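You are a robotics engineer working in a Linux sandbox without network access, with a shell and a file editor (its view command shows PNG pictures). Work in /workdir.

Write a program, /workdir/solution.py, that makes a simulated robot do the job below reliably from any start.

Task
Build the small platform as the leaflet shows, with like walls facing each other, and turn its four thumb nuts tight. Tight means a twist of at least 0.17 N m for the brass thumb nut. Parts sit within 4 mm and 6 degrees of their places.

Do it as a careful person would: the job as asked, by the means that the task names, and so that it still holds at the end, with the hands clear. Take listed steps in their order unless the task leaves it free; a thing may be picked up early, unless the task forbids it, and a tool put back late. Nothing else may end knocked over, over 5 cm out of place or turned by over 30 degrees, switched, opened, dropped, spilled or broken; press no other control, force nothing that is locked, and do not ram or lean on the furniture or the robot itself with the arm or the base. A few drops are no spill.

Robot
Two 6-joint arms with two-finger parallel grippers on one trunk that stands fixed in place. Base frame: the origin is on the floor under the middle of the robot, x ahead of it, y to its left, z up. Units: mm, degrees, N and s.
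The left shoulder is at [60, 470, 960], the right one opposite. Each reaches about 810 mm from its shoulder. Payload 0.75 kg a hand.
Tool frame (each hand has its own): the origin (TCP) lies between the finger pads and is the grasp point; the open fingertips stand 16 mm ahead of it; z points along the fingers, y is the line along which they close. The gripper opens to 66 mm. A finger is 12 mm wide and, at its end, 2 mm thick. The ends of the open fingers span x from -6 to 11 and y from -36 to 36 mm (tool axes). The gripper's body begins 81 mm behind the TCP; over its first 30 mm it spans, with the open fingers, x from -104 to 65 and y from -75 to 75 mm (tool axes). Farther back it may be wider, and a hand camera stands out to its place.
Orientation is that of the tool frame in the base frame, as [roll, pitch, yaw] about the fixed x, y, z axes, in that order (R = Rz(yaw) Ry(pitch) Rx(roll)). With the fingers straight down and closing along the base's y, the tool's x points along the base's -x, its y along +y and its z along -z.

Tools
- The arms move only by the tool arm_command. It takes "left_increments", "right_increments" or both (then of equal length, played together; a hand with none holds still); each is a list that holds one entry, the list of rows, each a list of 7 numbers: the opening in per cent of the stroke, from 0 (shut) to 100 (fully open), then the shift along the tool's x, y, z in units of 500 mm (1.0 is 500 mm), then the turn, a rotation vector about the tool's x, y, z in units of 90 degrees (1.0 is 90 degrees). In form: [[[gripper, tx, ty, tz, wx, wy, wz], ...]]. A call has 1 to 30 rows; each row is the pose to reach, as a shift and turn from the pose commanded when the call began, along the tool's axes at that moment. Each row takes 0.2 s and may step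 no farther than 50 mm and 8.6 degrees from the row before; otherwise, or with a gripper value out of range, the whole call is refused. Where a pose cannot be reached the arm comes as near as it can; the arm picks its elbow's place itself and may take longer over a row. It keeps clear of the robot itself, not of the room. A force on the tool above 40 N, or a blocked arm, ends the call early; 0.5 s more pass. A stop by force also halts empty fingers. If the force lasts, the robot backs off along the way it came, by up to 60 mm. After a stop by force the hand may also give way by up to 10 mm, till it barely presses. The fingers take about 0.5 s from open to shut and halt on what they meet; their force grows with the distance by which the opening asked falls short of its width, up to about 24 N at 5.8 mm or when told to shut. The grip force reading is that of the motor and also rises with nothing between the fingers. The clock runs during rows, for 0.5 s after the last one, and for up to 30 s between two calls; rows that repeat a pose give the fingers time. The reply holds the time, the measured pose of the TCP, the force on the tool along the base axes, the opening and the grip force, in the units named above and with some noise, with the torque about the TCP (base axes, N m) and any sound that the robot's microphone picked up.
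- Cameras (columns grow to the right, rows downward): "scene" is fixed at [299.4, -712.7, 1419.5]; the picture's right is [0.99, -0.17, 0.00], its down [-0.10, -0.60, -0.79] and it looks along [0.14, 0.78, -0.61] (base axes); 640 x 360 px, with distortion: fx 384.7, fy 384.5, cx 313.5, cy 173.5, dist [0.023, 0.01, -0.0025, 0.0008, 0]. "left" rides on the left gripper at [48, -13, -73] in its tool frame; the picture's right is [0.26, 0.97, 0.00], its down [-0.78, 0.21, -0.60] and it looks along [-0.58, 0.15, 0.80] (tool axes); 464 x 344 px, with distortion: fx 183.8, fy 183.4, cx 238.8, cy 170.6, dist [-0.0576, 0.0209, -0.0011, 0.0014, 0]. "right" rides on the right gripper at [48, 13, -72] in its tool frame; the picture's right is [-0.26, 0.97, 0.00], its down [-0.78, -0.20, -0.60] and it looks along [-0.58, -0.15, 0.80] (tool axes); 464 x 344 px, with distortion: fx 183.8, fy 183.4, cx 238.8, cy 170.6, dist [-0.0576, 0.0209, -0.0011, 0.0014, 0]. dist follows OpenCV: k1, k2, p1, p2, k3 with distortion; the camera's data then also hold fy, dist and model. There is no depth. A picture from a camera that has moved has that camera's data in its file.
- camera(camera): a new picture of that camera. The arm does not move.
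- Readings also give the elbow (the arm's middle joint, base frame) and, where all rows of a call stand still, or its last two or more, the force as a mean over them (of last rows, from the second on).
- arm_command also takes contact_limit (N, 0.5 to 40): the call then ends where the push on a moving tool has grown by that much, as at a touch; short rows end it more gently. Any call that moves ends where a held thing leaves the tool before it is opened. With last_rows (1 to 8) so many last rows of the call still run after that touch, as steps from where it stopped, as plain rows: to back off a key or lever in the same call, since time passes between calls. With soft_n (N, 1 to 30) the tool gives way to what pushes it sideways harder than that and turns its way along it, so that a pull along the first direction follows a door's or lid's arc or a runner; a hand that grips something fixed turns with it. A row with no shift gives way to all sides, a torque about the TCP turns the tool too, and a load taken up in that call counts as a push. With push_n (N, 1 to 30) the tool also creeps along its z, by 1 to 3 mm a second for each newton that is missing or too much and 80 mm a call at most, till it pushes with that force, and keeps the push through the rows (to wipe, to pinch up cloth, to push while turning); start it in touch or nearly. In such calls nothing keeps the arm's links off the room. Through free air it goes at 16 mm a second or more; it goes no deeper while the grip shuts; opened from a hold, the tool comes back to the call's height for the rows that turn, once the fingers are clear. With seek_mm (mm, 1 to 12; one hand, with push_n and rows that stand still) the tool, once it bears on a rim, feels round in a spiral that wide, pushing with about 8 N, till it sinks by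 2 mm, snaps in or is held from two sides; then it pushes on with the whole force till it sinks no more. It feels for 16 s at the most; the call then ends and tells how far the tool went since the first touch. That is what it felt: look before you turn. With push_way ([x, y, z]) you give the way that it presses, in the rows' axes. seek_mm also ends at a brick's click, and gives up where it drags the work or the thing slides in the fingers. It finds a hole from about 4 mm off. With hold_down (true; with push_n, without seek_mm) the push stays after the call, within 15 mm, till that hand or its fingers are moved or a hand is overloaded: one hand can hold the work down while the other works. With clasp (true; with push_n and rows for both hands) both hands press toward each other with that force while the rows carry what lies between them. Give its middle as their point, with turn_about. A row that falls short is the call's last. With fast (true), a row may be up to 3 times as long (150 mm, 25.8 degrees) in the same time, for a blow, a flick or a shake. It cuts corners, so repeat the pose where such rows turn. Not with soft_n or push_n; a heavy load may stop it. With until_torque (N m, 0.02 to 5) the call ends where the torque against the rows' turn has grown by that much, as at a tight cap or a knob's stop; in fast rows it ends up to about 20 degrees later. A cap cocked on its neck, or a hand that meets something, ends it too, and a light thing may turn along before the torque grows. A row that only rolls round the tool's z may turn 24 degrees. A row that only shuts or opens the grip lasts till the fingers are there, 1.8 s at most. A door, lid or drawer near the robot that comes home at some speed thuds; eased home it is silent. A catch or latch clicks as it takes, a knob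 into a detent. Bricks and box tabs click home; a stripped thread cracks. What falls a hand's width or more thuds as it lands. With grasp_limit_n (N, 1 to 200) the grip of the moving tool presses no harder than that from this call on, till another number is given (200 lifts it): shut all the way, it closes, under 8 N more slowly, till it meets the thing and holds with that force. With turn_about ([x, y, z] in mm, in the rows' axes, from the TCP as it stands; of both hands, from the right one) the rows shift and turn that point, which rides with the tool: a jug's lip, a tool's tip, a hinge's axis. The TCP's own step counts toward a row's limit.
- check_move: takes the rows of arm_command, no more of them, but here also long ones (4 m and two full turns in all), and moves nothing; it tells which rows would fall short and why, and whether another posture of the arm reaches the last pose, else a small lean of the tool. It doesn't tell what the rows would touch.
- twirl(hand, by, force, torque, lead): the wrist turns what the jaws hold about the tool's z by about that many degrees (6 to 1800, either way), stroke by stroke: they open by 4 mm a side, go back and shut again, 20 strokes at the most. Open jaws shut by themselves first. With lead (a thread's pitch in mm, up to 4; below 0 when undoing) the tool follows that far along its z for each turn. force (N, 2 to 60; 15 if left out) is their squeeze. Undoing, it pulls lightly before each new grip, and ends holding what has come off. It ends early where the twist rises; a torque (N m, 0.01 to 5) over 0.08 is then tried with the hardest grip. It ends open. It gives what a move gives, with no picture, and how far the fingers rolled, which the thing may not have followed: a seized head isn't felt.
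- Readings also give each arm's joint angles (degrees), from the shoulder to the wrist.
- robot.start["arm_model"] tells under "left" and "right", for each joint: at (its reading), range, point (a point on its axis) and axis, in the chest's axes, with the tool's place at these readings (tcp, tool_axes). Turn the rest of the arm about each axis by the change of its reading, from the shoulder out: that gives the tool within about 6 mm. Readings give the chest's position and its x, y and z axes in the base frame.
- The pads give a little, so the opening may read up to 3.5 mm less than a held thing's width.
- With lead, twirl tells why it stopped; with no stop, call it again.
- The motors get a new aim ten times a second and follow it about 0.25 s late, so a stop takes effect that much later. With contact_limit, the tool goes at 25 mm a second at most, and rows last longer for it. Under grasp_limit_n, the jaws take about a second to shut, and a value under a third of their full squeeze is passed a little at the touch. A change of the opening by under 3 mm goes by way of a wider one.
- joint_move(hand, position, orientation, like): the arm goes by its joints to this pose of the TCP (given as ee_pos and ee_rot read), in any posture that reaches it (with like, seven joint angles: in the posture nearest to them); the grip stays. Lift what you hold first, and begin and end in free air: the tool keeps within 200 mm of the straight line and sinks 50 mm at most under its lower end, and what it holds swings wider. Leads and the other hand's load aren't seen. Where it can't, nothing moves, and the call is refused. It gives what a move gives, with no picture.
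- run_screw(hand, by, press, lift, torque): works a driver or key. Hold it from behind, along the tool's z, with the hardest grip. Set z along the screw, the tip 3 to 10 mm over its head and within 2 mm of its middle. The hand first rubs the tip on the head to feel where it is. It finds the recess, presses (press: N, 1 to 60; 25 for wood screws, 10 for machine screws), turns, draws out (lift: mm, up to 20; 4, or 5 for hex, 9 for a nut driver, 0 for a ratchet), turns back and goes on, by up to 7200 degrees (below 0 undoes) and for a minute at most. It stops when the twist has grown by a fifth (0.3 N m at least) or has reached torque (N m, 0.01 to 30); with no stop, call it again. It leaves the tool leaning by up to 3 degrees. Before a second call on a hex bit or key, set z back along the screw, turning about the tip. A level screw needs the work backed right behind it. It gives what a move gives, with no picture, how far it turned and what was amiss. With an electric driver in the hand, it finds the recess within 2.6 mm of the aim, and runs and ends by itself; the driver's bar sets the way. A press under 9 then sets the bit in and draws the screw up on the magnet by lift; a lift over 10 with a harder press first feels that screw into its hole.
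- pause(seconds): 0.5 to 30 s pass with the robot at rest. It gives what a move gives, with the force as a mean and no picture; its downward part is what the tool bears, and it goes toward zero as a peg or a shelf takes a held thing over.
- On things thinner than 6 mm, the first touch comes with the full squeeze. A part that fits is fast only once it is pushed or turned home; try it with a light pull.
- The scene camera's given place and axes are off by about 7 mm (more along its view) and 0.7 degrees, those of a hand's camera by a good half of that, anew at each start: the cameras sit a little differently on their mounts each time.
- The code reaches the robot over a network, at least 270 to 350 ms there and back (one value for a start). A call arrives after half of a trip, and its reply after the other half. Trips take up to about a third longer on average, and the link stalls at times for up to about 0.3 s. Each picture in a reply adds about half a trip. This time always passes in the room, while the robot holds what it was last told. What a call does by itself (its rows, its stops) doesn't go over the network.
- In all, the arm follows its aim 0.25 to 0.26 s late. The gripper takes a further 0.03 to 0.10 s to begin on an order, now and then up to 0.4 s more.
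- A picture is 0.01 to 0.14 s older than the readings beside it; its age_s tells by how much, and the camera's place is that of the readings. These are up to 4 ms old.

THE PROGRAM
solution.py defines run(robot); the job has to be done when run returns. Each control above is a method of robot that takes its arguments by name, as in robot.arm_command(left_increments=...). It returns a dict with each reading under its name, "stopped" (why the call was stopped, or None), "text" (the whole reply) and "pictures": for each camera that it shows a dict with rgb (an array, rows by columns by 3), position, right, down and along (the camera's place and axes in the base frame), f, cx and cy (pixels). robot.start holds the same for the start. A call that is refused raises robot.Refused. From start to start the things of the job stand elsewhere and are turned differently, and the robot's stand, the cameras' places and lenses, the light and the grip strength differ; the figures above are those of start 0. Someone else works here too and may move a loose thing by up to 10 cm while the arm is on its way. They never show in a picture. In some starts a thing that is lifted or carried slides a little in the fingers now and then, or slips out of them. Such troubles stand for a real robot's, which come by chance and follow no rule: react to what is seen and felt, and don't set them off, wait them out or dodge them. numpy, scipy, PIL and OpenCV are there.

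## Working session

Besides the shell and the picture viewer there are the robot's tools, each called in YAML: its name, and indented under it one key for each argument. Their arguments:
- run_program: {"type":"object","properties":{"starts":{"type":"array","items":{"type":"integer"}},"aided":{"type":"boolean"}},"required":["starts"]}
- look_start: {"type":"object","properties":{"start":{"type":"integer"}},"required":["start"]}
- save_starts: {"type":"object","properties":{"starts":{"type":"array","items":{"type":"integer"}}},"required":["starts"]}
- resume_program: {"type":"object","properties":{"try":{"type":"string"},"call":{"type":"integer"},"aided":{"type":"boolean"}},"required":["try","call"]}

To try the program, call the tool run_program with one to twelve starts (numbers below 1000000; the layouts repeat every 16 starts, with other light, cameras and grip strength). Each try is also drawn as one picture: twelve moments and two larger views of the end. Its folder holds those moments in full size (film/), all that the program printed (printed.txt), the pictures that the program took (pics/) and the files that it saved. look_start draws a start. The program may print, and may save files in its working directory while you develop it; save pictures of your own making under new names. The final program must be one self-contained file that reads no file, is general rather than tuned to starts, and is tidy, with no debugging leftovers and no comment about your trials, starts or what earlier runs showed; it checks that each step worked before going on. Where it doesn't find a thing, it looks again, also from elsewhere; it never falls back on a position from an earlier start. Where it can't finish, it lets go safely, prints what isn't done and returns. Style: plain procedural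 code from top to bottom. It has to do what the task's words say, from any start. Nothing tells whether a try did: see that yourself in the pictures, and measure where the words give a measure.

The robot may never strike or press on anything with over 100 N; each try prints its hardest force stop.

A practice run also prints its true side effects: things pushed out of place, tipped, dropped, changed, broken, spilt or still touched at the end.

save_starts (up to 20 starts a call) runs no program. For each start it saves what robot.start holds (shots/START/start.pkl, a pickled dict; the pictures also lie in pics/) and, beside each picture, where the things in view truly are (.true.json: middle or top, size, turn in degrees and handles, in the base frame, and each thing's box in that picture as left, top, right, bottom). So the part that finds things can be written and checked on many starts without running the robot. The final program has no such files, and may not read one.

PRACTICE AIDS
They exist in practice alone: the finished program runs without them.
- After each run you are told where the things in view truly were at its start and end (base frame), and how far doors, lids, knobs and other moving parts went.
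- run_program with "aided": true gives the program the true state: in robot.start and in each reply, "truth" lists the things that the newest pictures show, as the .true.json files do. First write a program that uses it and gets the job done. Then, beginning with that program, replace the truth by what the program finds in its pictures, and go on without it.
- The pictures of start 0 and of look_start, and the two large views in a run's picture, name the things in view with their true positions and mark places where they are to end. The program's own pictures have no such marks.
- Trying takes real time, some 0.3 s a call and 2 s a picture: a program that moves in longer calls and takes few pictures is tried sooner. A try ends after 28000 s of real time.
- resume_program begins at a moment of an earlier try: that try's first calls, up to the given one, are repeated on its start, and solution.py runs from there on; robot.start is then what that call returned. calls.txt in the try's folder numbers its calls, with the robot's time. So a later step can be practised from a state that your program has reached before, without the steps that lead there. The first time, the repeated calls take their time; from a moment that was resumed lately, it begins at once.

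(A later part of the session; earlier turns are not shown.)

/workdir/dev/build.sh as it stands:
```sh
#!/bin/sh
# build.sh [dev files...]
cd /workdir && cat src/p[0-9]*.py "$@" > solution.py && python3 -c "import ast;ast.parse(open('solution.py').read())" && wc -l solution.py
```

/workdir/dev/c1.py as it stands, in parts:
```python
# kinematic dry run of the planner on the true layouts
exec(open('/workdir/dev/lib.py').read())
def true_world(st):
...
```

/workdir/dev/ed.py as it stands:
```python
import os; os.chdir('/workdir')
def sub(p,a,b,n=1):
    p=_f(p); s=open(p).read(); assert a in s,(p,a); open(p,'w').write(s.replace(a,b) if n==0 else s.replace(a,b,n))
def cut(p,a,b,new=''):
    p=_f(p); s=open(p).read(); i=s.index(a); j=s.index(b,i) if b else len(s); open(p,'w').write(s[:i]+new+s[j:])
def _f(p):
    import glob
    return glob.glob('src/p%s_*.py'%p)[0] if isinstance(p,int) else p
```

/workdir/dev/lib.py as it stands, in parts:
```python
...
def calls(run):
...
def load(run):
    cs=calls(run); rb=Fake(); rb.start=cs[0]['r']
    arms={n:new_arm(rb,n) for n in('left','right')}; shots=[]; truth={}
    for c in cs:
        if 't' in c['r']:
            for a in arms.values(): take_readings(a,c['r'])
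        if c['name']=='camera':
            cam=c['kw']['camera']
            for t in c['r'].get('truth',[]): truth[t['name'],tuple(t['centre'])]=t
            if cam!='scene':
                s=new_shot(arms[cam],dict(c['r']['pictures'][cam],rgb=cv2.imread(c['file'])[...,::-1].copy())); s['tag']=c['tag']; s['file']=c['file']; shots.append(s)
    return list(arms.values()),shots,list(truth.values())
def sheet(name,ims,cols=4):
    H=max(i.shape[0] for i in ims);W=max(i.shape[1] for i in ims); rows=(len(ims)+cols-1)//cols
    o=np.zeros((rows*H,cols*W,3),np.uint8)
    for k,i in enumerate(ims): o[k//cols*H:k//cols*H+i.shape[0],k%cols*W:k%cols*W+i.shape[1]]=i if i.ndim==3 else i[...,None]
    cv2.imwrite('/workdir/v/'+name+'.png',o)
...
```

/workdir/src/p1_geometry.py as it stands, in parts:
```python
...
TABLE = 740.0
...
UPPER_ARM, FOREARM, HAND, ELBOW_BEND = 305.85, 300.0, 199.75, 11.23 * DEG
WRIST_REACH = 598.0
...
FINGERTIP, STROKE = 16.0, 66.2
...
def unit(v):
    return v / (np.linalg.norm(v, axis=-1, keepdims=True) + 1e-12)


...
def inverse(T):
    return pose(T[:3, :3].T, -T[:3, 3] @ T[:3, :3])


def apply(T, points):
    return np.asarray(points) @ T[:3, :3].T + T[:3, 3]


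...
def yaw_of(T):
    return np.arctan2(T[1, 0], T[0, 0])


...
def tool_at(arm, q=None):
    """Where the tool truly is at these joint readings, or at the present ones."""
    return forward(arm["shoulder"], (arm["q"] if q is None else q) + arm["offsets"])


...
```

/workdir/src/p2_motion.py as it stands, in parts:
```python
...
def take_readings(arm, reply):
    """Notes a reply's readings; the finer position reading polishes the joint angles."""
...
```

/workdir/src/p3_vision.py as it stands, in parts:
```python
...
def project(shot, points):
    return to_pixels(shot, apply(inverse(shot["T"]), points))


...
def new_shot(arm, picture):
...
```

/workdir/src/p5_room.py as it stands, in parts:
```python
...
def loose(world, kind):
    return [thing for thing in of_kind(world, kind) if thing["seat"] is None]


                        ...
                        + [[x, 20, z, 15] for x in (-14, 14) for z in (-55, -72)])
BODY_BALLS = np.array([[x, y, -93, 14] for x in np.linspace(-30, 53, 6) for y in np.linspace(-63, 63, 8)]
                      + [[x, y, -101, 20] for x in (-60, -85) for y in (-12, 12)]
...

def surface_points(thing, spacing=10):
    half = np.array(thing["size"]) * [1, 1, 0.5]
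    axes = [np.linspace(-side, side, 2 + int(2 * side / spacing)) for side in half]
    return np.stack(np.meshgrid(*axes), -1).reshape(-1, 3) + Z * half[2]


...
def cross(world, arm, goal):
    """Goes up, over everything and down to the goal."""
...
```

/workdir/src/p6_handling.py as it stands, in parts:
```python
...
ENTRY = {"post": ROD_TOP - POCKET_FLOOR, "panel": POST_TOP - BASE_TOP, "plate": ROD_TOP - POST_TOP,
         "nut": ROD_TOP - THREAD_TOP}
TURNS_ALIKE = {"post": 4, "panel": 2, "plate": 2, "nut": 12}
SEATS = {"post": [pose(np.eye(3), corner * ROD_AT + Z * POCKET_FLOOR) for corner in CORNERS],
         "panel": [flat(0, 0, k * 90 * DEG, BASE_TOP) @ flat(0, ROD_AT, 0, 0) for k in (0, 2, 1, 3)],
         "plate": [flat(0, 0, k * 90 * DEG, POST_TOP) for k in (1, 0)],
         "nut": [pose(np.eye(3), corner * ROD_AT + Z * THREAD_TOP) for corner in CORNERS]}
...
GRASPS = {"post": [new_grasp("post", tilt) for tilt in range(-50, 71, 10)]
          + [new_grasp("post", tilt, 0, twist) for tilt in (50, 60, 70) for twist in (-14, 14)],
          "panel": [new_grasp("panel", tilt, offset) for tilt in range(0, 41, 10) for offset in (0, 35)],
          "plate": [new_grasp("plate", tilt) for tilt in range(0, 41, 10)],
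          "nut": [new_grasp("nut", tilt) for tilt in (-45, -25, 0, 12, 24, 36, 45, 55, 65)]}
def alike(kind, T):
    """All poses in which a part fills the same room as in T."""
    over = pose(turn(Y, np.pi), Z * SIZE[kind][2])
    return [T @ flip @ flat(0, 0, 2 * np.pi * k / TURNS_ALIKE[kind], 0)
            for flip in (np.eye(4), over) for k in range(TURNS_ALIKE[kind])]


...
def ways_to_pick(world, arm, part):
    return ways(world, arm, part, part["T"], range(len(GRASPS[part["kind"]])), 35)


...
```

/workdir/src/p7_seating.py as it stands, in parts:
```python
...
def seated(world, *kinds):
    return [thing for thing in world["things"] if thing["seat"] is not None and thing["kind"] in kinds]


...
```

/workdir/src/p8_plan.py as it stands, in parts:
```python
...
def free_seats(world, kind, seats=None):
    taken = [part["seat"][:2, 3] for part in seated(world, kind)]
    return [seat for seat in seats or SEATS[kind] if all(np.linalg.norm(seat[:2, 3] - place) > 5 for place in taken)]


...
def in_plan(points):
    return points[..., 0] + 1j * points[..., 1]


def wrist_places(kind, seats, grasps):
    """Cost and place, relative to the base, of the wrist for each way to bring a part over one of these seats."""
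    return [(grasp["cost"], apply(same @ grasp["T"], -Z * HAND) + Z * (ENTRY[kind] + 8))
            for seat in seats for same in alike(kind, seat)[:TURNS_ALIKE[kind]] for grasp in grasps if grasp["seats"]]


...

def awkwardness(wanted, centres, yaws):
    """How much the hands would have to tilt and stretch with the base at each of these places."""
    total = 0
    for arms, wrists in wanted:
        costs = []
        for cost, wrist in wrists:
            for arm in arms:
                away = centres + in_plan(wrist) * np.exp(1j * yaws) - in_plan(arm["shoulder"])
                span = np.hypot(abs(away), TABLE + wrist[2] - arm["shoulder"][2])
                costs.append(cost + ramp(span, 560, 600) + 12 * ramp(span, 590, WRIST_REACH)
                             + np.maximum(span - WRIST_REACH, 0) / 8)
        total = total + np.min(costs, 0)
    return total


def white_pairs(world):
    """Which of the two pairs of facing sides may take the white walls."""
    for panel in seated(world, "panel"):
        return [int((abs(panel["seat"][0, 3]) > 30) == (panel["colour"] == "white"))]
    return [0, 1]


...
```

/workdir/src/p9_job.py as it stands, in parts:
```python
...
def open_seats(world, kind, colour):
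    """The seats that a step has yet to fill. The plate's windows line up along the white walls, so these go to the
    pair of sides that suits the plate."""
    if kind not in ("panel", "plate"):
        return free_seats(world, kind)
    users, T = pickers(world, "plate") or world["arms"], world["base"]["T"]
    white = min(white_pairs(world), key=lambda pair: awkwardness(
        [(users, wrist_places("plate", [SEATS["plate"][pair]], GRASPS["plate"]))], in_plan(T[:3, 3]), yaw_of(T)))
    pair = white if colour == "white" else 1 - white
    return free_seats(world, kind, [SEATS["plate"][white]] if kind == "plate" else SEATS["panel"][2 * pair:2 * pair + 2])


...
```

View /workdir/v/a.png

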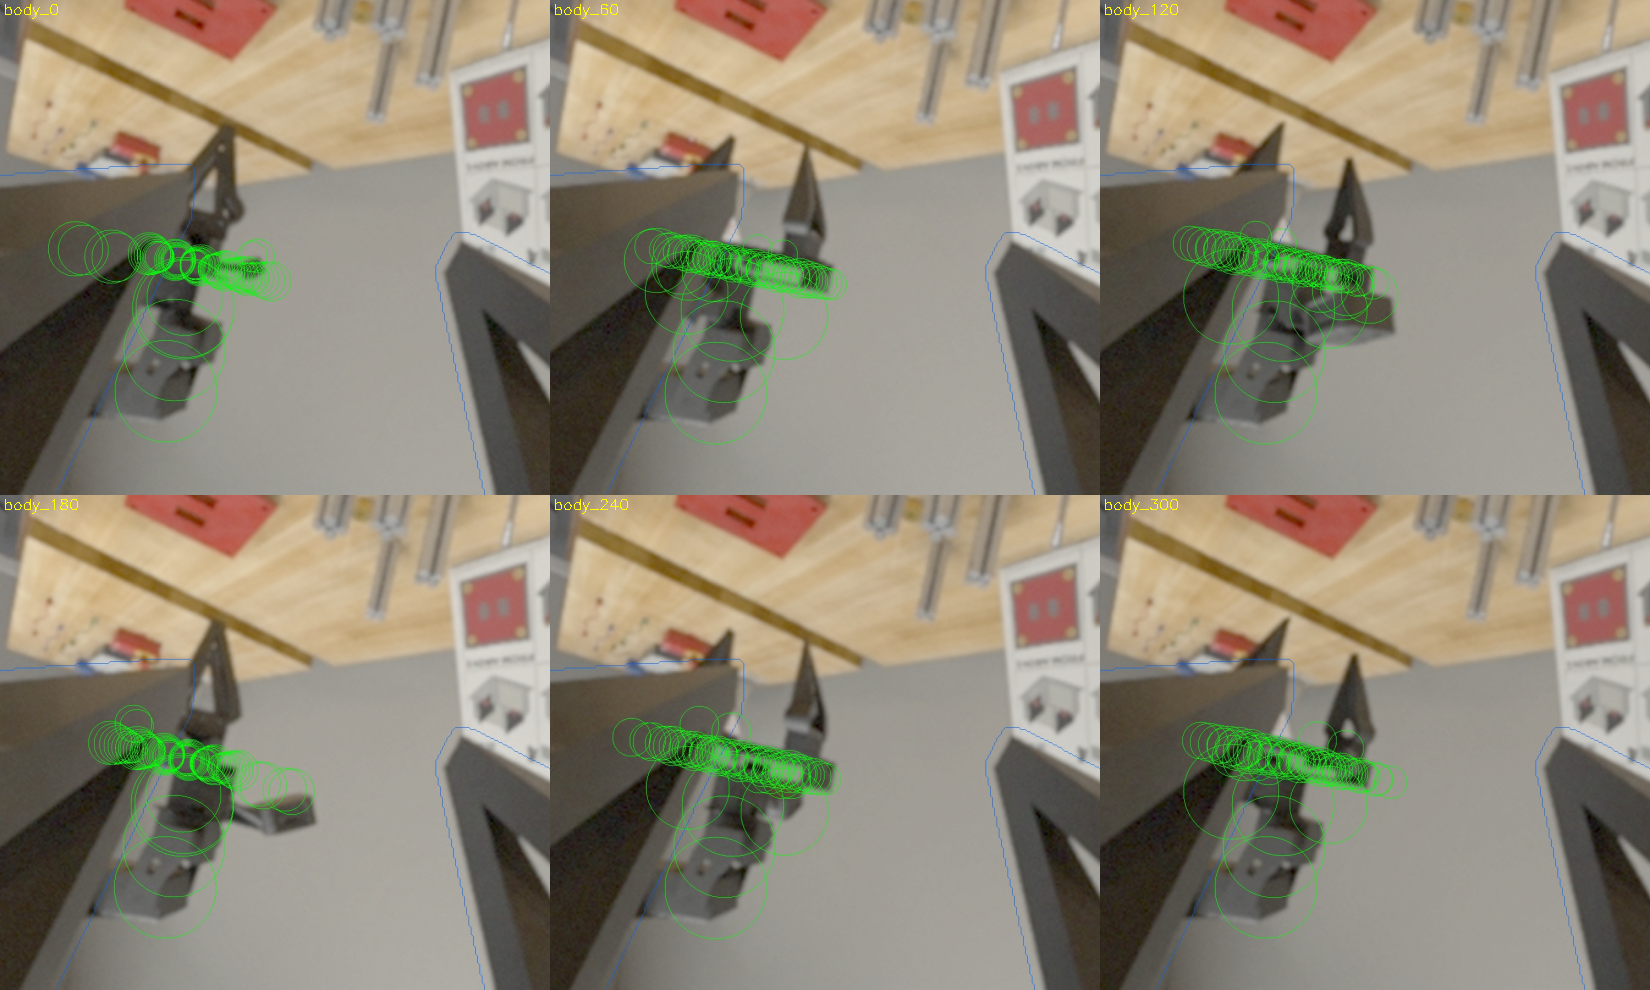

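```bash
cd /workdir; cat > dev/c2.py <<'E'
exec(open('/workdir/dev/lib.py').read())
w=pickle.load(open('runs/011_start9/ck_0057_survey.pkl','rb')); L,R=w['arms']; ims=[]
for c in calls('021_start9'):
    if 't' in c['r']: take_readings(L,c['r']); take_readings(R,c['r'])
    if c['name']=='camera':
        s=new_shot(L,dict(c['r']['pictures']['left'],rgb=cv2.imread(c['file'])[...,::-1].copy())); T=tool_at(R)
        v=apply(inverse(T),s['T'][:3,3]); u=unit(np.cross(Z,v)); print(v,u)
        a,b=np.meshgrid(np.arange(-130,130,.5),np.arange(-230,30,.5)); p=apply(T,a[...,None]*u+b[...,None]*Z)
        im=cv2.remap((255*(s['rgb'][...,::-1]/255.)**.45).astype(np.uint8),project(s,p).astype(np.float32),None,cv2.INTER_CUBIC)
        im[20::40,20::40]=(0,0,255); im[21::40,20::40]=(0,0,255);im[20::40,21::40]=(0,0,255); im[:,260]=(0,255,0); im[460]=(0,255,0); cv2.putText(im,'right=%s'%u.round(2),(5,20),0,.6,(0,255,255)); ims.append(im)
sheet('a',ims,3)
E
ls runs/021_start9/pics | tail -8; python3 dev/c2.py
```

```text
086_left.json
086_left.png
088_left.json
088_left.png
091_left.json
091_left.png
093_left.json
093_left.png
[  -8.25 -342.24  -92.87] [ 1.   -0.02  0.  ]
[-301.   -163.11  -91.72] [ 0.48 -0.88  0.  ]
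[-291.57  179.12  -89.75] [-0.52 -0.85  0.  ]
[  8.83 342.37 -91.11] [-1.    0.03  0.  ]
[301.26 162.75 -88.68] [-0.48  0.88  0.  ]
[ 291.98 -178.82  -89.44] [ 0.52  0.85 -0.  ]
```

View /workdir/v/a.png

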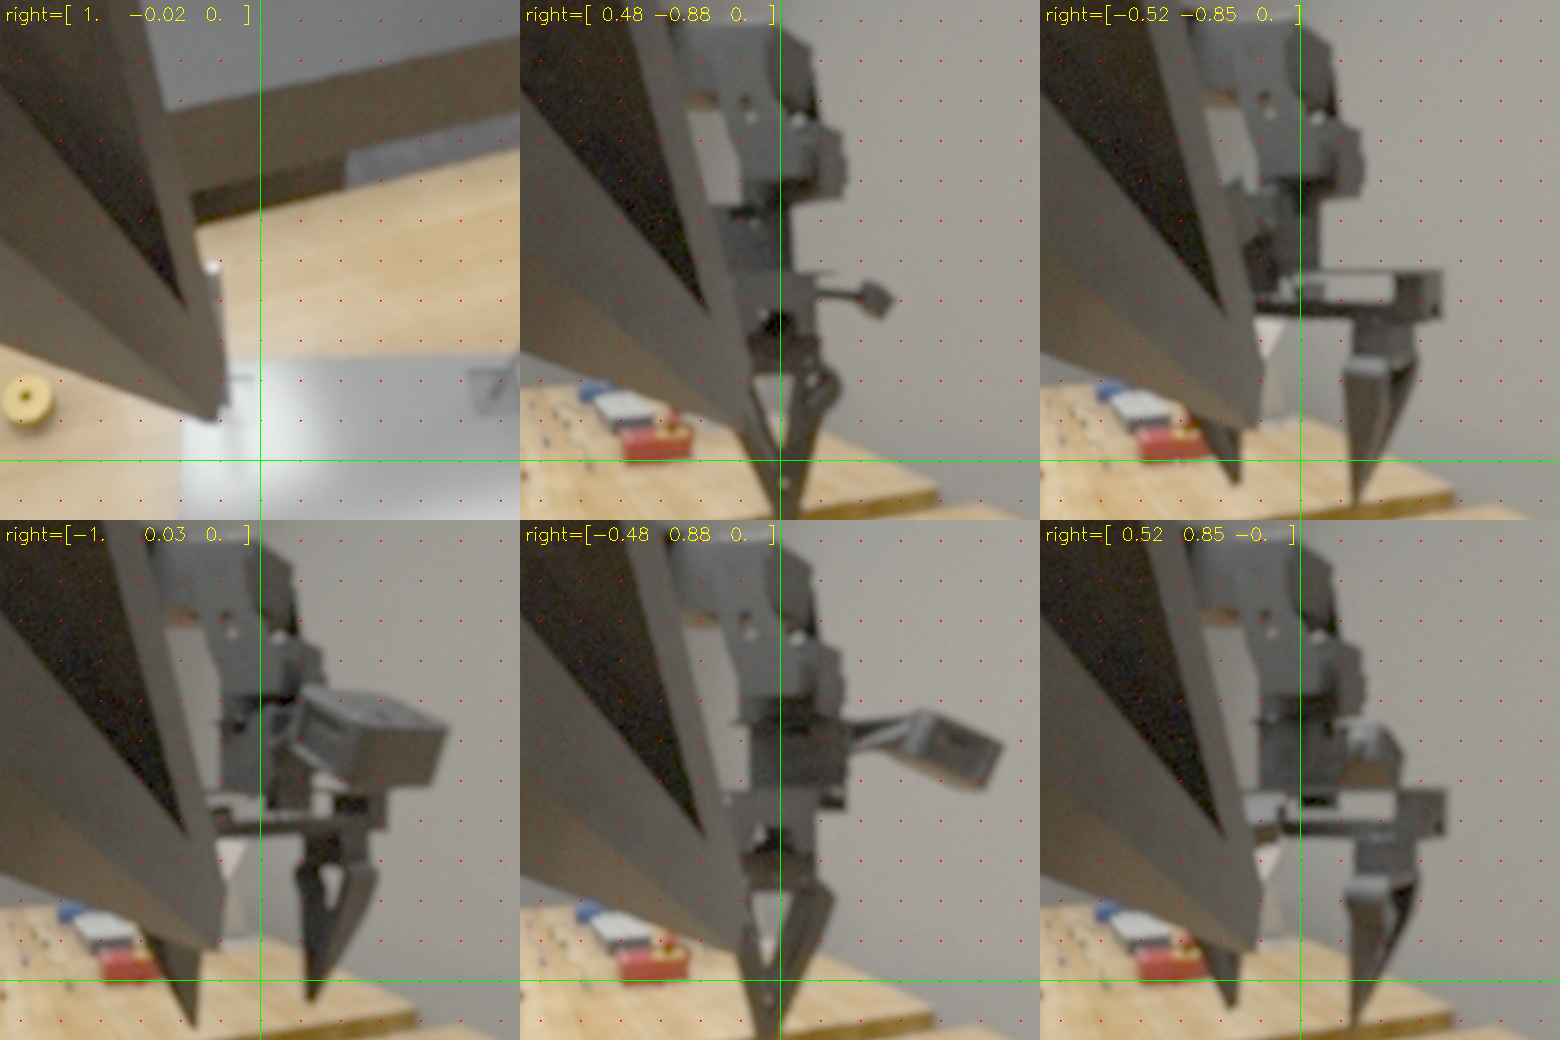

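```bash
cd /workdir; python3 - <<'E'
exec(open('dev/ed.py').read())
cut(5,'BODY_BALLS =','def surface_points','''BODY_BALLS = np.array([[x, y, -84, 15] for x in (-9, 9) for y in np.linspace(-58, 58, 8)]
                      + [[x, y, -79, 14] for x in (32, 52) for y in (-13, 13)]
                      + [[x, y, -116, 22] for x in (-50, -72, -90) for y in (-10, 10)]
                      + [[-8, 0, -112, 32]] + [[0, 0, z, 40] for z in (-145, -172, -200)])


''')
cut(8,'def wrist_places','def awkwardness','''def wrist_places(world, kind, seats):
    """Arm, cost and place of the wrist, relative to the base, for each way to bring a part over one of these seats.
    Panels and plate must be seated with the grasp by which they are picked up."""
    grasps = [(arm, number) for arm in world["arms"] for number in range(len(GRASPS[kind]))]
    if kind in ("panel", "plate"):
        picks = {arm["name"]: [ways_to_pick(world, arm, part) for part in loose(world, kind)] for arm in world["arms"]}
        grasps = [(arm, n) for arm, n in grasps if all(n in numbers for numbers in picks[arm["name"]])] or grasps
    return [[(arm, GRASPS[kind][n]["cost"], apply(same @ GRASPS[kind][n]["T"], -Z * HAND) + Z * (ENTRY[kind] + 8))
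             for same in alike(kind, seat)[:TURNS_ALIKE[kind]] for arm, n in grasps if GRASPS[kind][n]["seats"]]
            for seat in seats]


def demands(world):
    """The wrist places for each thing that is still to be done on the base."""
    wanted = [places for kind in ("post", "panel") for places in wrist_places(world, kind, free_seats(world, kind))]
    if loose(world, "plate"):
        wanted += 2 * [sum(wrist_places(world, "plate", [SEATS["plate"][pair] for pair in white_pairs(world)]), [])]
    rods = free_seats(world, "nut") + [nut["seat"] for nut in seated(world, "nut") if not nut.get("twist")]
    return wanted + [[(arm, 0, seat[:3, 3] + Z * (FINGERTIP + HAND)) for arm in world["arms"]] for seat in rods]


''')
cut(8,'    for arms, wrists in wanted:','        total = total','''    for places in wanted:
        costs = []
        for arm, cost, wrist in places:
            away = centres + in_plan(wrist) * turns - in_plan(arm["shoulder"])
            span = np.hypot(abs(away), TABLE + wrist[2] - arm["shoulder"][2])
            costs.append(cost + np.interp(span, [560, 588, WRIST_REACH, 1400], [0, 1, 12, 112]))
''')
sub(8,'    total = 0\n','    total, turns = 0, np.exp(1j * yaws)\n')
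cut(9,'    users, T = pickers','    pair = white','''    places, T = wrist_places(world, "plate", SEATS["plate"]), world["base"]["T"]
    white = min(white_pairs(world), key=lambda each: awkwardness([places[each]], in_plan(T[:3, 3]), yaw_of(T)))
''')
sub(6,'for twist in (-14, 14)]','for twist in (-14, -7, 7, 14)]')
E
(python3 dev/c1.py 0 1 2 3 4 5 6 7 > /tmp/a.txt 2>&1 &  python3 dev/c1.py 8 9 10 11 12 13 14 15 > /tmp/b.txt 2>&1; wait); cat /tmp/a.txt /tmp/b.txt
```

```text
0 shift pL20(464,-2>410,300) shift nL0(451,163>410,480) shift nL0(445,96>410,400) PULL[202, 132]>(397,26,0) poR0 poL10 poR20 poR40 paL0 paL30 paL0 paL20 plR20 nuL0 nuL12 nuR12 nuR12 t0 t0 t2 t0 74s
1 shift nL0(302,88>370,380) PULL[196, 128]>(327,59,0) poR0 poR20 poR30 poL30 paL0 paL10 paL0 paL0 plR20 nuL0 nuR0 nuL0 nuR12 t0 t0 t0 t0 40s
2 shift pR0(360,-82>390,-260) shift pL0(343,18>530,440) PULL[187, 163]>(357,82,0) poL0 poR10 poL20 poR20 paL0 paL10 paL0 paL10 plR20 nuL0 nuR0 nuL0 nuR36 t0 t0 t0 t0 70s
3 shift nL0(318,55>550,260) PULL[179, 61]>(348,34,-17) poR0 poR10 poL10 poR30 paL0 paL10 paL0 paL20 plR10 nuL0 nuL0 nuR12 nuR24 t0 t0 t0 t0 33s
4 shift pL10(392,-8>390,320) shift pR50(767,-235>570,-300) shift nL0(331,125>410,420) shift pR0(461,-166>370,-220) shift nL0(367,68>550,440) PULL[186, 228]>(373,46,0) PULL[9, 7]>(379,33,-4) poR0 poL10 poR20 poR30 paL0 paL20 paL0 paL20 plR20 nuL0 nuL0 nuL12 nuL24 t0 t0 t0 t0 72s
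5 shift pL0(299,102>390,500) shift nR12(417,-91>490,-180) shift nR12(502,-35>570,-340) PULL[97, 137]>(367,20,-15) poR0 poR10 poL10 poR30 paL0 paL20 paL0 paL20 plR10 nuR0 nuL0 nuR0 nuL12 t0 t0 t0 t0 51s
6 shift pR0(318,-38>350,-160) shift nL0(315,18>370,320) PULL[91, 82]>(372,14,-9) poR0 poR10 poL10 poR30 shift nR45(638,-31>370,-160) paL0 paL20 paL0 paL20 plR10 nuL0 nuR0 nuL12 nuL12 t0 t0 t0 t0 48s
7 shift pL0(354,232>390,500) shift pL0(302,120>370,400) shift nR12(321,71>570,-320) PULL[186, 89]>(313,109,-19) poL0 poL0 poL10 poL40 paL0 paL0 paL0 paL0 plR20 nuL0 nuL0 nuL12 nuR12 t0 t0 t0 t0 61s
8 shift pR0(344,-258>370,-220) shift pL60(370,-220>570,400) shift nR0(373,-165>390,-260) shift nR0(447,-160>490,-300) PULL[212, 177]>(380,33,0) PULL[7, 4]>(384,25,-2) poR0 poL10 poR20 poR30 paL0 paL20 paL0 paL20 plR10 nuR0 nuL0 nuR12 nuL12 t0 t0 t0 t0 67s
9 shift pR0(434,-76>510,-300) PULL[46, 39]>(328,34,-6) poR0 poR10 poR20 poR40 paL0 paL10 paL0 paL10 plR10 nuL0 nuR0 nuL0 nuR0 t0 t0 t0 t0 37s
10 shift nL0(309,187>570,380) PULL[60, 70]>(384,109,-30) poL10 poR20 poR20 poL40 paL0 paL0 paL0 paL10 plR30 nuL0 nuL0 nuR12 nuR24 t0 t0 t0 t0 49s
11 poL20 poL20 poR20 poL30 paL0 paL0 paL0 paL0 plR40 nuL0 nuL0 nuL12 TROUBLE no nut is to be had for the next step 44s
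12 shift pR0(385,-63>410,-420) shift pR10(513,-73>590,-440) shift pR50(677,-118>510,-520) PULL[22, 108]>(395,6,-1) shift nL45(643,47>470,180) poR0 poR20 poL20 poR20 paL0 paL40 paL10 paL20 plR10 nuL0 nuL12 nuR12 nuL12 t0 t0 t0 t0 69s
13 shift nL0(383,162>390,260) shift nR45(525,-197>590,-520) PULL[23, 260]>(364,54,0) shift pL60(678,56>530,360) PULL[17, 36]>(380,14,-12) poR0 poR10 poL20 poR30 paL0 paL20 paL10 paL40 plR10 nuL0 nuR0 nuL12 nuR12 t0 t0 t0 t0 63s
14 shift pR10(396,-18>330,-240) PULL[188, 128]>(317,63,0) poR0 poR20 poL10 poR30 paL0 paL10 paL0 paL0 plR20 nuR0 nuL0 nuL12 nuR12 t0 t0 t0 t0 35s
15 shift pL50(631,7>590,500) PULL[67, 52]>(375,11,-2) poR10 poL10 poR30 poR30 paL0 paL30 paL0 paL20 plR10 nuR0 nuL0 nuL0 nuR12 t0 t0 t0 t0 48s
```

```bash
cd /workdir; dev/build.sh dev/dbg.py
```

```text
1791 solution.py
```

run_program:
  starts: [0,1,4,13]
  aided: true

```text
start 0: the program ran to its end; ended at 2359 s after 984 calls; force stops 0; side effects: none; picture: runs/022_start0/film.png
truly, at the start (base frame, mm): platform base middle [629.0, 114.0, 805.0], turned 162.0 degrees; slotted post middle [703.0, -185.0, 790.0], turned 110.0 degrees; slotted post middle [462.0, -140.0, 790.0], turned 53.0 degrees; slotted post middle [384.0, -180.0, 790.0], turned 93.0 degrees; slotted post middle [464.0, -2.0, 790.0], turned -15.0 degrees; white wall panel middle [534.0, 441.0, 795.0], turned 1.0 degrees; black wall panel middle [535.0, 401.0, 795.0], turned 1.0 degrees; black wall panel middle [536.0, 321.0, 795.0], turned 1.0 degrees; white wall panel middle [535.0, 361.0, 795.0], turned 1.0 degrees; top plate middle [570.0, -277.0, 759.0], turned -88.0 degrees; brass thumb nut middle [445.0, 96.0, 748.0], turned 90.0 degrees; brass thumb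 nut middle [451.0, 163.0, 748.0], turned -175.0 degrees; brass thumb nut middle [540.0, -81.0, 748.0], turned 131.0 degrees; brass thumb nut middle [558.0, -145.0, 748.0], turned 67.0 degrees; panel rack middle [535.0, 381.0, 755.0], turned -89.0 degrees
truly, at the end (base frame, mm): platform base middle [402.0, 131.0, 805.0], turned 134.0 degrees; slotted post middle [307.0, 133.0, 800.0], turned 136.0 degrees; slotted post middle [400.0, 36.0, 800.0], turned 42.0 degrees; slotted post middle [498.0, 129.0, 800.0], turned 134.0 degrees; slotted post middle [404.0, 227.0, 800.0], turned -46.0 degrees; white wall panel middle [458.0, 438.0, 793.0], turned 3.0 degrees; black wall panel middle [535.0, 401.0, 795.0], turned 1.0 degrees; black wall panel middle [536.0, 321.0, 795.0], turned 1.0 degrees; white wall panel middle [452.0, 178.0, 801.0], turned -46.0 degrees; top plate middle [570.0, -277.0, 759.0], turned -88.0 degrees; brass thumb nut middle [373.0, 278.0, 748.0], turned -152.0 degrees; brass thumb nut middle [390.0, 441.0, 748.0], turned -179.0 degrees; brass thumb nut middle [558.0, -145.0, 748.0], turned 67.0 degrees; panel rack middle [535.0, 381.0, 755.0], turned -89.0 degrees
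the post does not go all the way down; looking again
the post does not go all the way down; looking again
the post does not go all the way down; looking again
a post does not sit in its place; looking again
the panel does not go all the way down; looking again
the panel is not where it was; looking again
twists []

start 1: the program ran to its end; ended at 1277 s after 557 calls; force stops 2, the hardest at 42 N; side effects: kit wall is still touched; picture: runs/022_start1/film.png
truly, at the start (base frame, mm): platform base middle [498.0, -3.0, 805.0], turned 142.0 degrees; slotted post middle [288.0, -148.0, 790.0], turned -106.0 degrees; slotted post middle [389.0, -251.0, 790.0], turned 4.0 degrees; slotted post middle [439.0, -168.0, 790.0], turned -29.0 degrees; slotted post middle [459.0, -223.0, 790.0], turned -137.0 degrees; white wall panel middle [500.0, 317.0, 795.0], turned -9.0 degrees; black wall panel middle [494.0, 277.0, 795.0], turned -9.0 degrees; black wall panel middle [481.0, 198.0, 795.0], turned -9.0 degrees; white wall panel middle [488.0, 238.0, 795.0], turned -9.0 degrees; top plate middle [467.0, -384.0, 759.0], turned -76.0 degrees; brass thumb nut middle [295.0, 294.0, 748.0], turned -32.0 degrees; brass thumb nut middle [302.0, 88.0, 748.0], turned 166.0 degrees; brass thumb nut middle [293.0, -310.0, 748.0], turned -9.0 degrees; brass thumb nut middle [556.0, -199.0, 748.0], turned -97.0 degrees; plate rest middle [467.0, -384.0, 748.0], turned -76.0 degrees; panel rack middle [491.0, 258.0, 755.0], turned -99.0 degrees
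truly, at the end (base frame, mm): platform base middle [326.0, 61.0, 805.0], turned 167.0 degrees; slotted post middle [407.0, 112.0, 800.0], turned -103.0 degrees; slotted post middle [377.0, -20.0, 800.0], turned 77.0 degrees; slotted post middle [245.0, 11.0, 800.0], turned -12.0 degrees; white wall panel middle [504.0, 317.0, 795.0], turned -9.0 degrees; black wall panel middle [495.0, 277.0, 795.0], turned -9.0 degrees; black wall panel middle [482.0, 198.0, 795.0], turned -9.0 degrees; top plate middle [467.0, -384.0, 759.0], turned -76.0 degrees; brass thumb nut middle [295.0, 294.0, 748.0], turned -32.0 degrees; brass thumb nut middle [359.0, 385.0, 748.0], turned -150.0 degrees; brass thumb nut middle [293.0, -310.0, 748.0], turned -9.0 degrees; brass thumb nut middle [556.0, -199.0, 748.0], turned -97.0 degrees; panel rack middle [491.0, 257.0, 755.0], turned -99.0 degrees; plate rest middle [467.0, -384.0, 748.0], turned -76.0 degrees; leaflet middle [795.0, 3.0, 873.0], turned -91.0 degrees
a panel does not sit in its place; looking again
the panel is not where it was; looking again
the panel is not in the fingers as it should be; looking again
the panel does not go all the way down; looking again
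the panel does not go all the way down; looking again
the panel does not go all the way down; looking again
CRASH <run_path>.Trouble: the panel does not go all the way down

start 4: the program ran to its end; ended at 820 s after 352 calls; force stops 0; side effects: kit wall is still touched; kit wall does not stay where it was left; picture: runs/022_start4/film.png
truly, at the start (base frame, mm): platform base middle [553.0, 23.0, 805.0], turned 24.0 degrees; slotted post middle [461.0, -166.0, 790.0], turned 40.0 degrees; slotted post middle [636.0, -173.0, 790.0], turned 15.0 degrees; slotted post middle [392.0, -8.0, 790.0], turned -132.0 degrees; slotted post middle [767.0, -235.0, 790.0], turned -83.0 degrees; white wall panel middle [555.0, 324.0, 795.0], turned -14.0 degrees; black wall panel middle [545.0, 285.0, 795.0], turned -14.0 degrees; black wall panel middle [526.0, 207.0, 795.0], turned -14.0 degrees; white wall panel middle [536.0, 246.0, 795.0], turned -14.0 degrees; top plate middle [405.0, -382.0, 759.0], turned -62.0 degrees; brass thumb nut middle [419.0, 223.0, 748.0], turned -162.0 degrees; brass thumb nut middle [354.0, 226.0, 748.0], turned 55.0 degrees; brass thumb nut middle [331.0, 125.0, 748.0], turned -174.0 degrees; brass thumb nut middle [367.0, 68.0, 748.0], turned 73.0 degrees; plate rest middle [405.0, -382.0, 748.0], turned -62.0 degrees; panel rack middle [540.0, 266.0, 755.0], turned -104.0 degrees
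truly, at the end (base frame, mm): platform base middle [357.0, 9.0, 805.0], turned 81.0 degrees; slotted post middle [280.0, -47.0, 800.0], turned 80.0 degrees; slotted post middle [435.0, 65.0, 800.0], turned 83.0 degrees; slotted post middle [413.0, -68.0, 800.0], turned -99.0 degrees; slotted post middle [302.0, 87.0, 800.0], turned -99.0 degrees; white wall panel middle [555.0, 324.0, 795.0], turned -14.0 degrees; black wall panel middle [545.0, 285.0, 795.0], turned -14.0 degrees; black wall panel middle [526.0, 207.0, 795.0], turned -14.0 degrees; white wall panel middle [529.0, 246.0, 872.0], turned -12.0 degrees; top plate middle [405.0, -382.0, 759.0], turned -62.0 degrees; brass thumb nut middle [419.0, 223.0, 748.0], turned -162.0 degrees; brass thumb nut middle [394.0, 321.0, 748.0], turned -139.0 degrees; brass thumb nut middle [413.0, 420.0, 748.0], turned 125.0 degrees; panel rack middle [540.0, 266.0, 755.0], turned -104.0 degrees; leaflet middle [805.0, 107.0, 873.0], turned -96.0 degrees
the panel is not in the fingers as it should be; looking again
the panel is not in the fingers as it should be; looking again
the panel is not in the fingers as it should be; looking again
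the panel is not in the fingers as it should be; looking again
the panel is not in the fingers as it should be; looking again
the panel is not in the fingers as it should be; looking again
CRASH <run_path>.Trouble: the panel is not in the fingers as it should be

start 13: the program ran to its end; ended at 1244 s after 548 calls; force stops 0; side effects: none; picture: runs/022_start13/film.png
truly, at the start (base frame, mm): platform base middle [505.0, -6.0, 805.0], turned 180.0 degrees; slotted post middle [480.0, -211.0, 790.0], turned -89.0 degrees; slotted post middle [678.0, 56.0, 790.0], turned -178.0 degrees; slotted post middle [565.0, -148.0, 790.0], turned 55.0 degrees; slotted post middle [319.0, -222.0, 790.0], turned -122.0 degrees; white wall panel middle [571.0, 257.0, 795.0], turned 30.0 degrees; black wall panel middle [591.0, 222.0, 795.0], turned 30.0 degrees; black wall panel middle [631.0, 153.0, 795.0], turned 30.0 degrees; white wall panel middle [611.0, 187.0, 795.0], turned 30.0 degrees; top plate middle [486.0, -386.0, 759.0], turned -71.0 degrees; brass thumb nut middle [383.0, 162.0, 748.0], turned -166.0 degrees; brass thumb nut middle [351.0, 371.0, 748.0], turned 72.0 degrees; brass thumb nut middle [525.0, -197.0, 748.0], turned 177.0 degrees; brass thumb nut middle [600.0, -210.0, 748.0], turned 98.0 degrees; panel rack middle [601.0, 205.0, 755.0], turned -60.0 degrees
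truly, at the end (base frame, mm): platform base middle [363.0, -131.0, 805.0], turned -83.0 degrees; slotted post middle [288.0, -73.0, 800.0], turned 6.0 degrees; slotted post middle [678.0, 56.0, 790.0], turned -178.0 degrees; slotted post middle [439.0, -189.0, 800.0], turned 8.0 degrees; slotted post middle [305.0, -207.0, 800.0], turned -173.0 degrees; white wall panel middle [571.0, 257.0, 795.0], turned 30.0 degrees; black wall panel middle [591.0, 222.0, 795.0], turned 30.0 degrees; black wall panel middle [631.0, 153.0, 795.0], turned 30.0 degrees; white wall panel middle [611.0, 187.0, 795.0], turned 30.0 degrees; top plate middle [486.0, -386.0, 759.0], turned -71.0 degrees; brass thumb nut middle [383.0, 162.0, 748.0], turned -166.0 degrees; brass thumb nut middle [351.0, 371.0, 748.0], turned 72.0 degrees; brass thumb nut middle [525.0, -197.0, 748.0], turned 177.0 degrees; brass thumb nut middle [600.0, -210.0, 748.0], turned 98.0 degrees
no post is to be had for the next step; looking again
no post is to be had for the next step; looking again
no post is to be had for the next step; looking again
no post is to be had for the next step; looking again
no post is to be had for the next step; looking again
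no post is to be had for the next step; looking again
twists []
```

```bash
cd /workdir; for s in 0 1 4 13; do echo == $s; grep -E "TROUBLE|STOPPED|TEXT|Error|END" runs/022_start$s/log.txt | cut -c1-160 | head -14; done
```

```text
== 0
[256 609s] TROUBLE in seat the post does not go all the way down
[289 693s] TROUBLE in seat the post does not go all the way down
[322 783s] TROUBLE in seat the post does not go all the way down
[322 783s] TROUBLE the post does not go all the way down
[402 952s] TROUBLE in seat the post does not go all the way down
[435 1042s] TROUBLE in seat the post does not go all the way down
[465 1123s] TROUBLE in seat the post does not go all the way down
[465 1123s] TROUBLE the post does not go all the way down
[546 1294s] TROUBLE in seat the post does not go all the way down
[578 1378s] TROUBLE in seat the post does not go all the way down
[614 1467s] TROUBLE in seat the post does not go all the way down
[614 1467s] TROUBLE the post does not go all the way down
[692 1635s] TROUBLE in seat the post does not go all the way down
[728 1730s] TROUBLE in seat the post does not go all the way down
== 1
[254 557s] STOPPED arm_command stopped in row 9 (left hand): the force on the tool passed its limit at 42 N (the readings are from after the stop); the commande
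[254 557s] TEXT stops so far: 1, the hardest at 42 N
[254 557s] TEXT stopped in row 9 (left hand): the force on the tool passed its limit at 42 N (the readings are from after the stop); the commanded pose is now t
[255 558s] TEXT stops so far: 1, the hardest at 42 N
[255 558s] TROUBLE in seat the left arm was stopped: stopped in row 9 (left hand): the force on the tool passed its limit at 42 N (the readings are from after t
[256 563s] TEXT stops so far: 1, the hardest at 42 N
[257 568s] TEXT stops so far: 1, the hardest at 42 N
[259 572s] TEXT stops so far: 1, the hardest at 42 N
[261 576s] TEXT stops so far: 1, the hardest at 42 N
[263 583s] TEXT stops so far: 1, the hardest at 42 N
[264 587s] TEXT stops so far: 1, the hardest at 42 N
[266 589s] TEXT stops so far: 1, the hardest at 42 N
[267 590s] TEXT stops so far: 1, the hardest at 42 N
[268 593s] TEXT stops so far: 1, the hardest at 42 N
== 4
[288 658s] TROUBLE in seat the panel does not go all the way down
[318 744s] TROUBLE in seat the panel does not go all the way down
[340 793s] TROUBLE in seat the panel is not in the fingers as it should be
[340 793s] TROUBLE the panel is not in the fingers as it should be
[342 799s] TROUBLE the panel is not in the fingers as it should be
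[344 803s] TROUBLE the panel is not in the fingers as it should be
[346 807s] TROUBLE the panel is not in the fingers as it should be
[348 811s] TROUBLE the panel is not in the fingers as it should be
[350 815s] TROUBLE the panel is not in the fingers as it should be
[352 820s] END cpu 81
== 13
[220 481s] TROUBLE no post is to be had for the next step
[285 624s] TROUBLE no post is to be had for the next step
[350 776s] TROUBLE no post is to be had for the next step
[415 928s] TROUBLE no post is to be had for the next step
[480 1079s] TROUBLE no post is to be had for the next step
[545 1228s] TROUBLE no post is to be had for the next step
[548 1244s] END cpu 159
```

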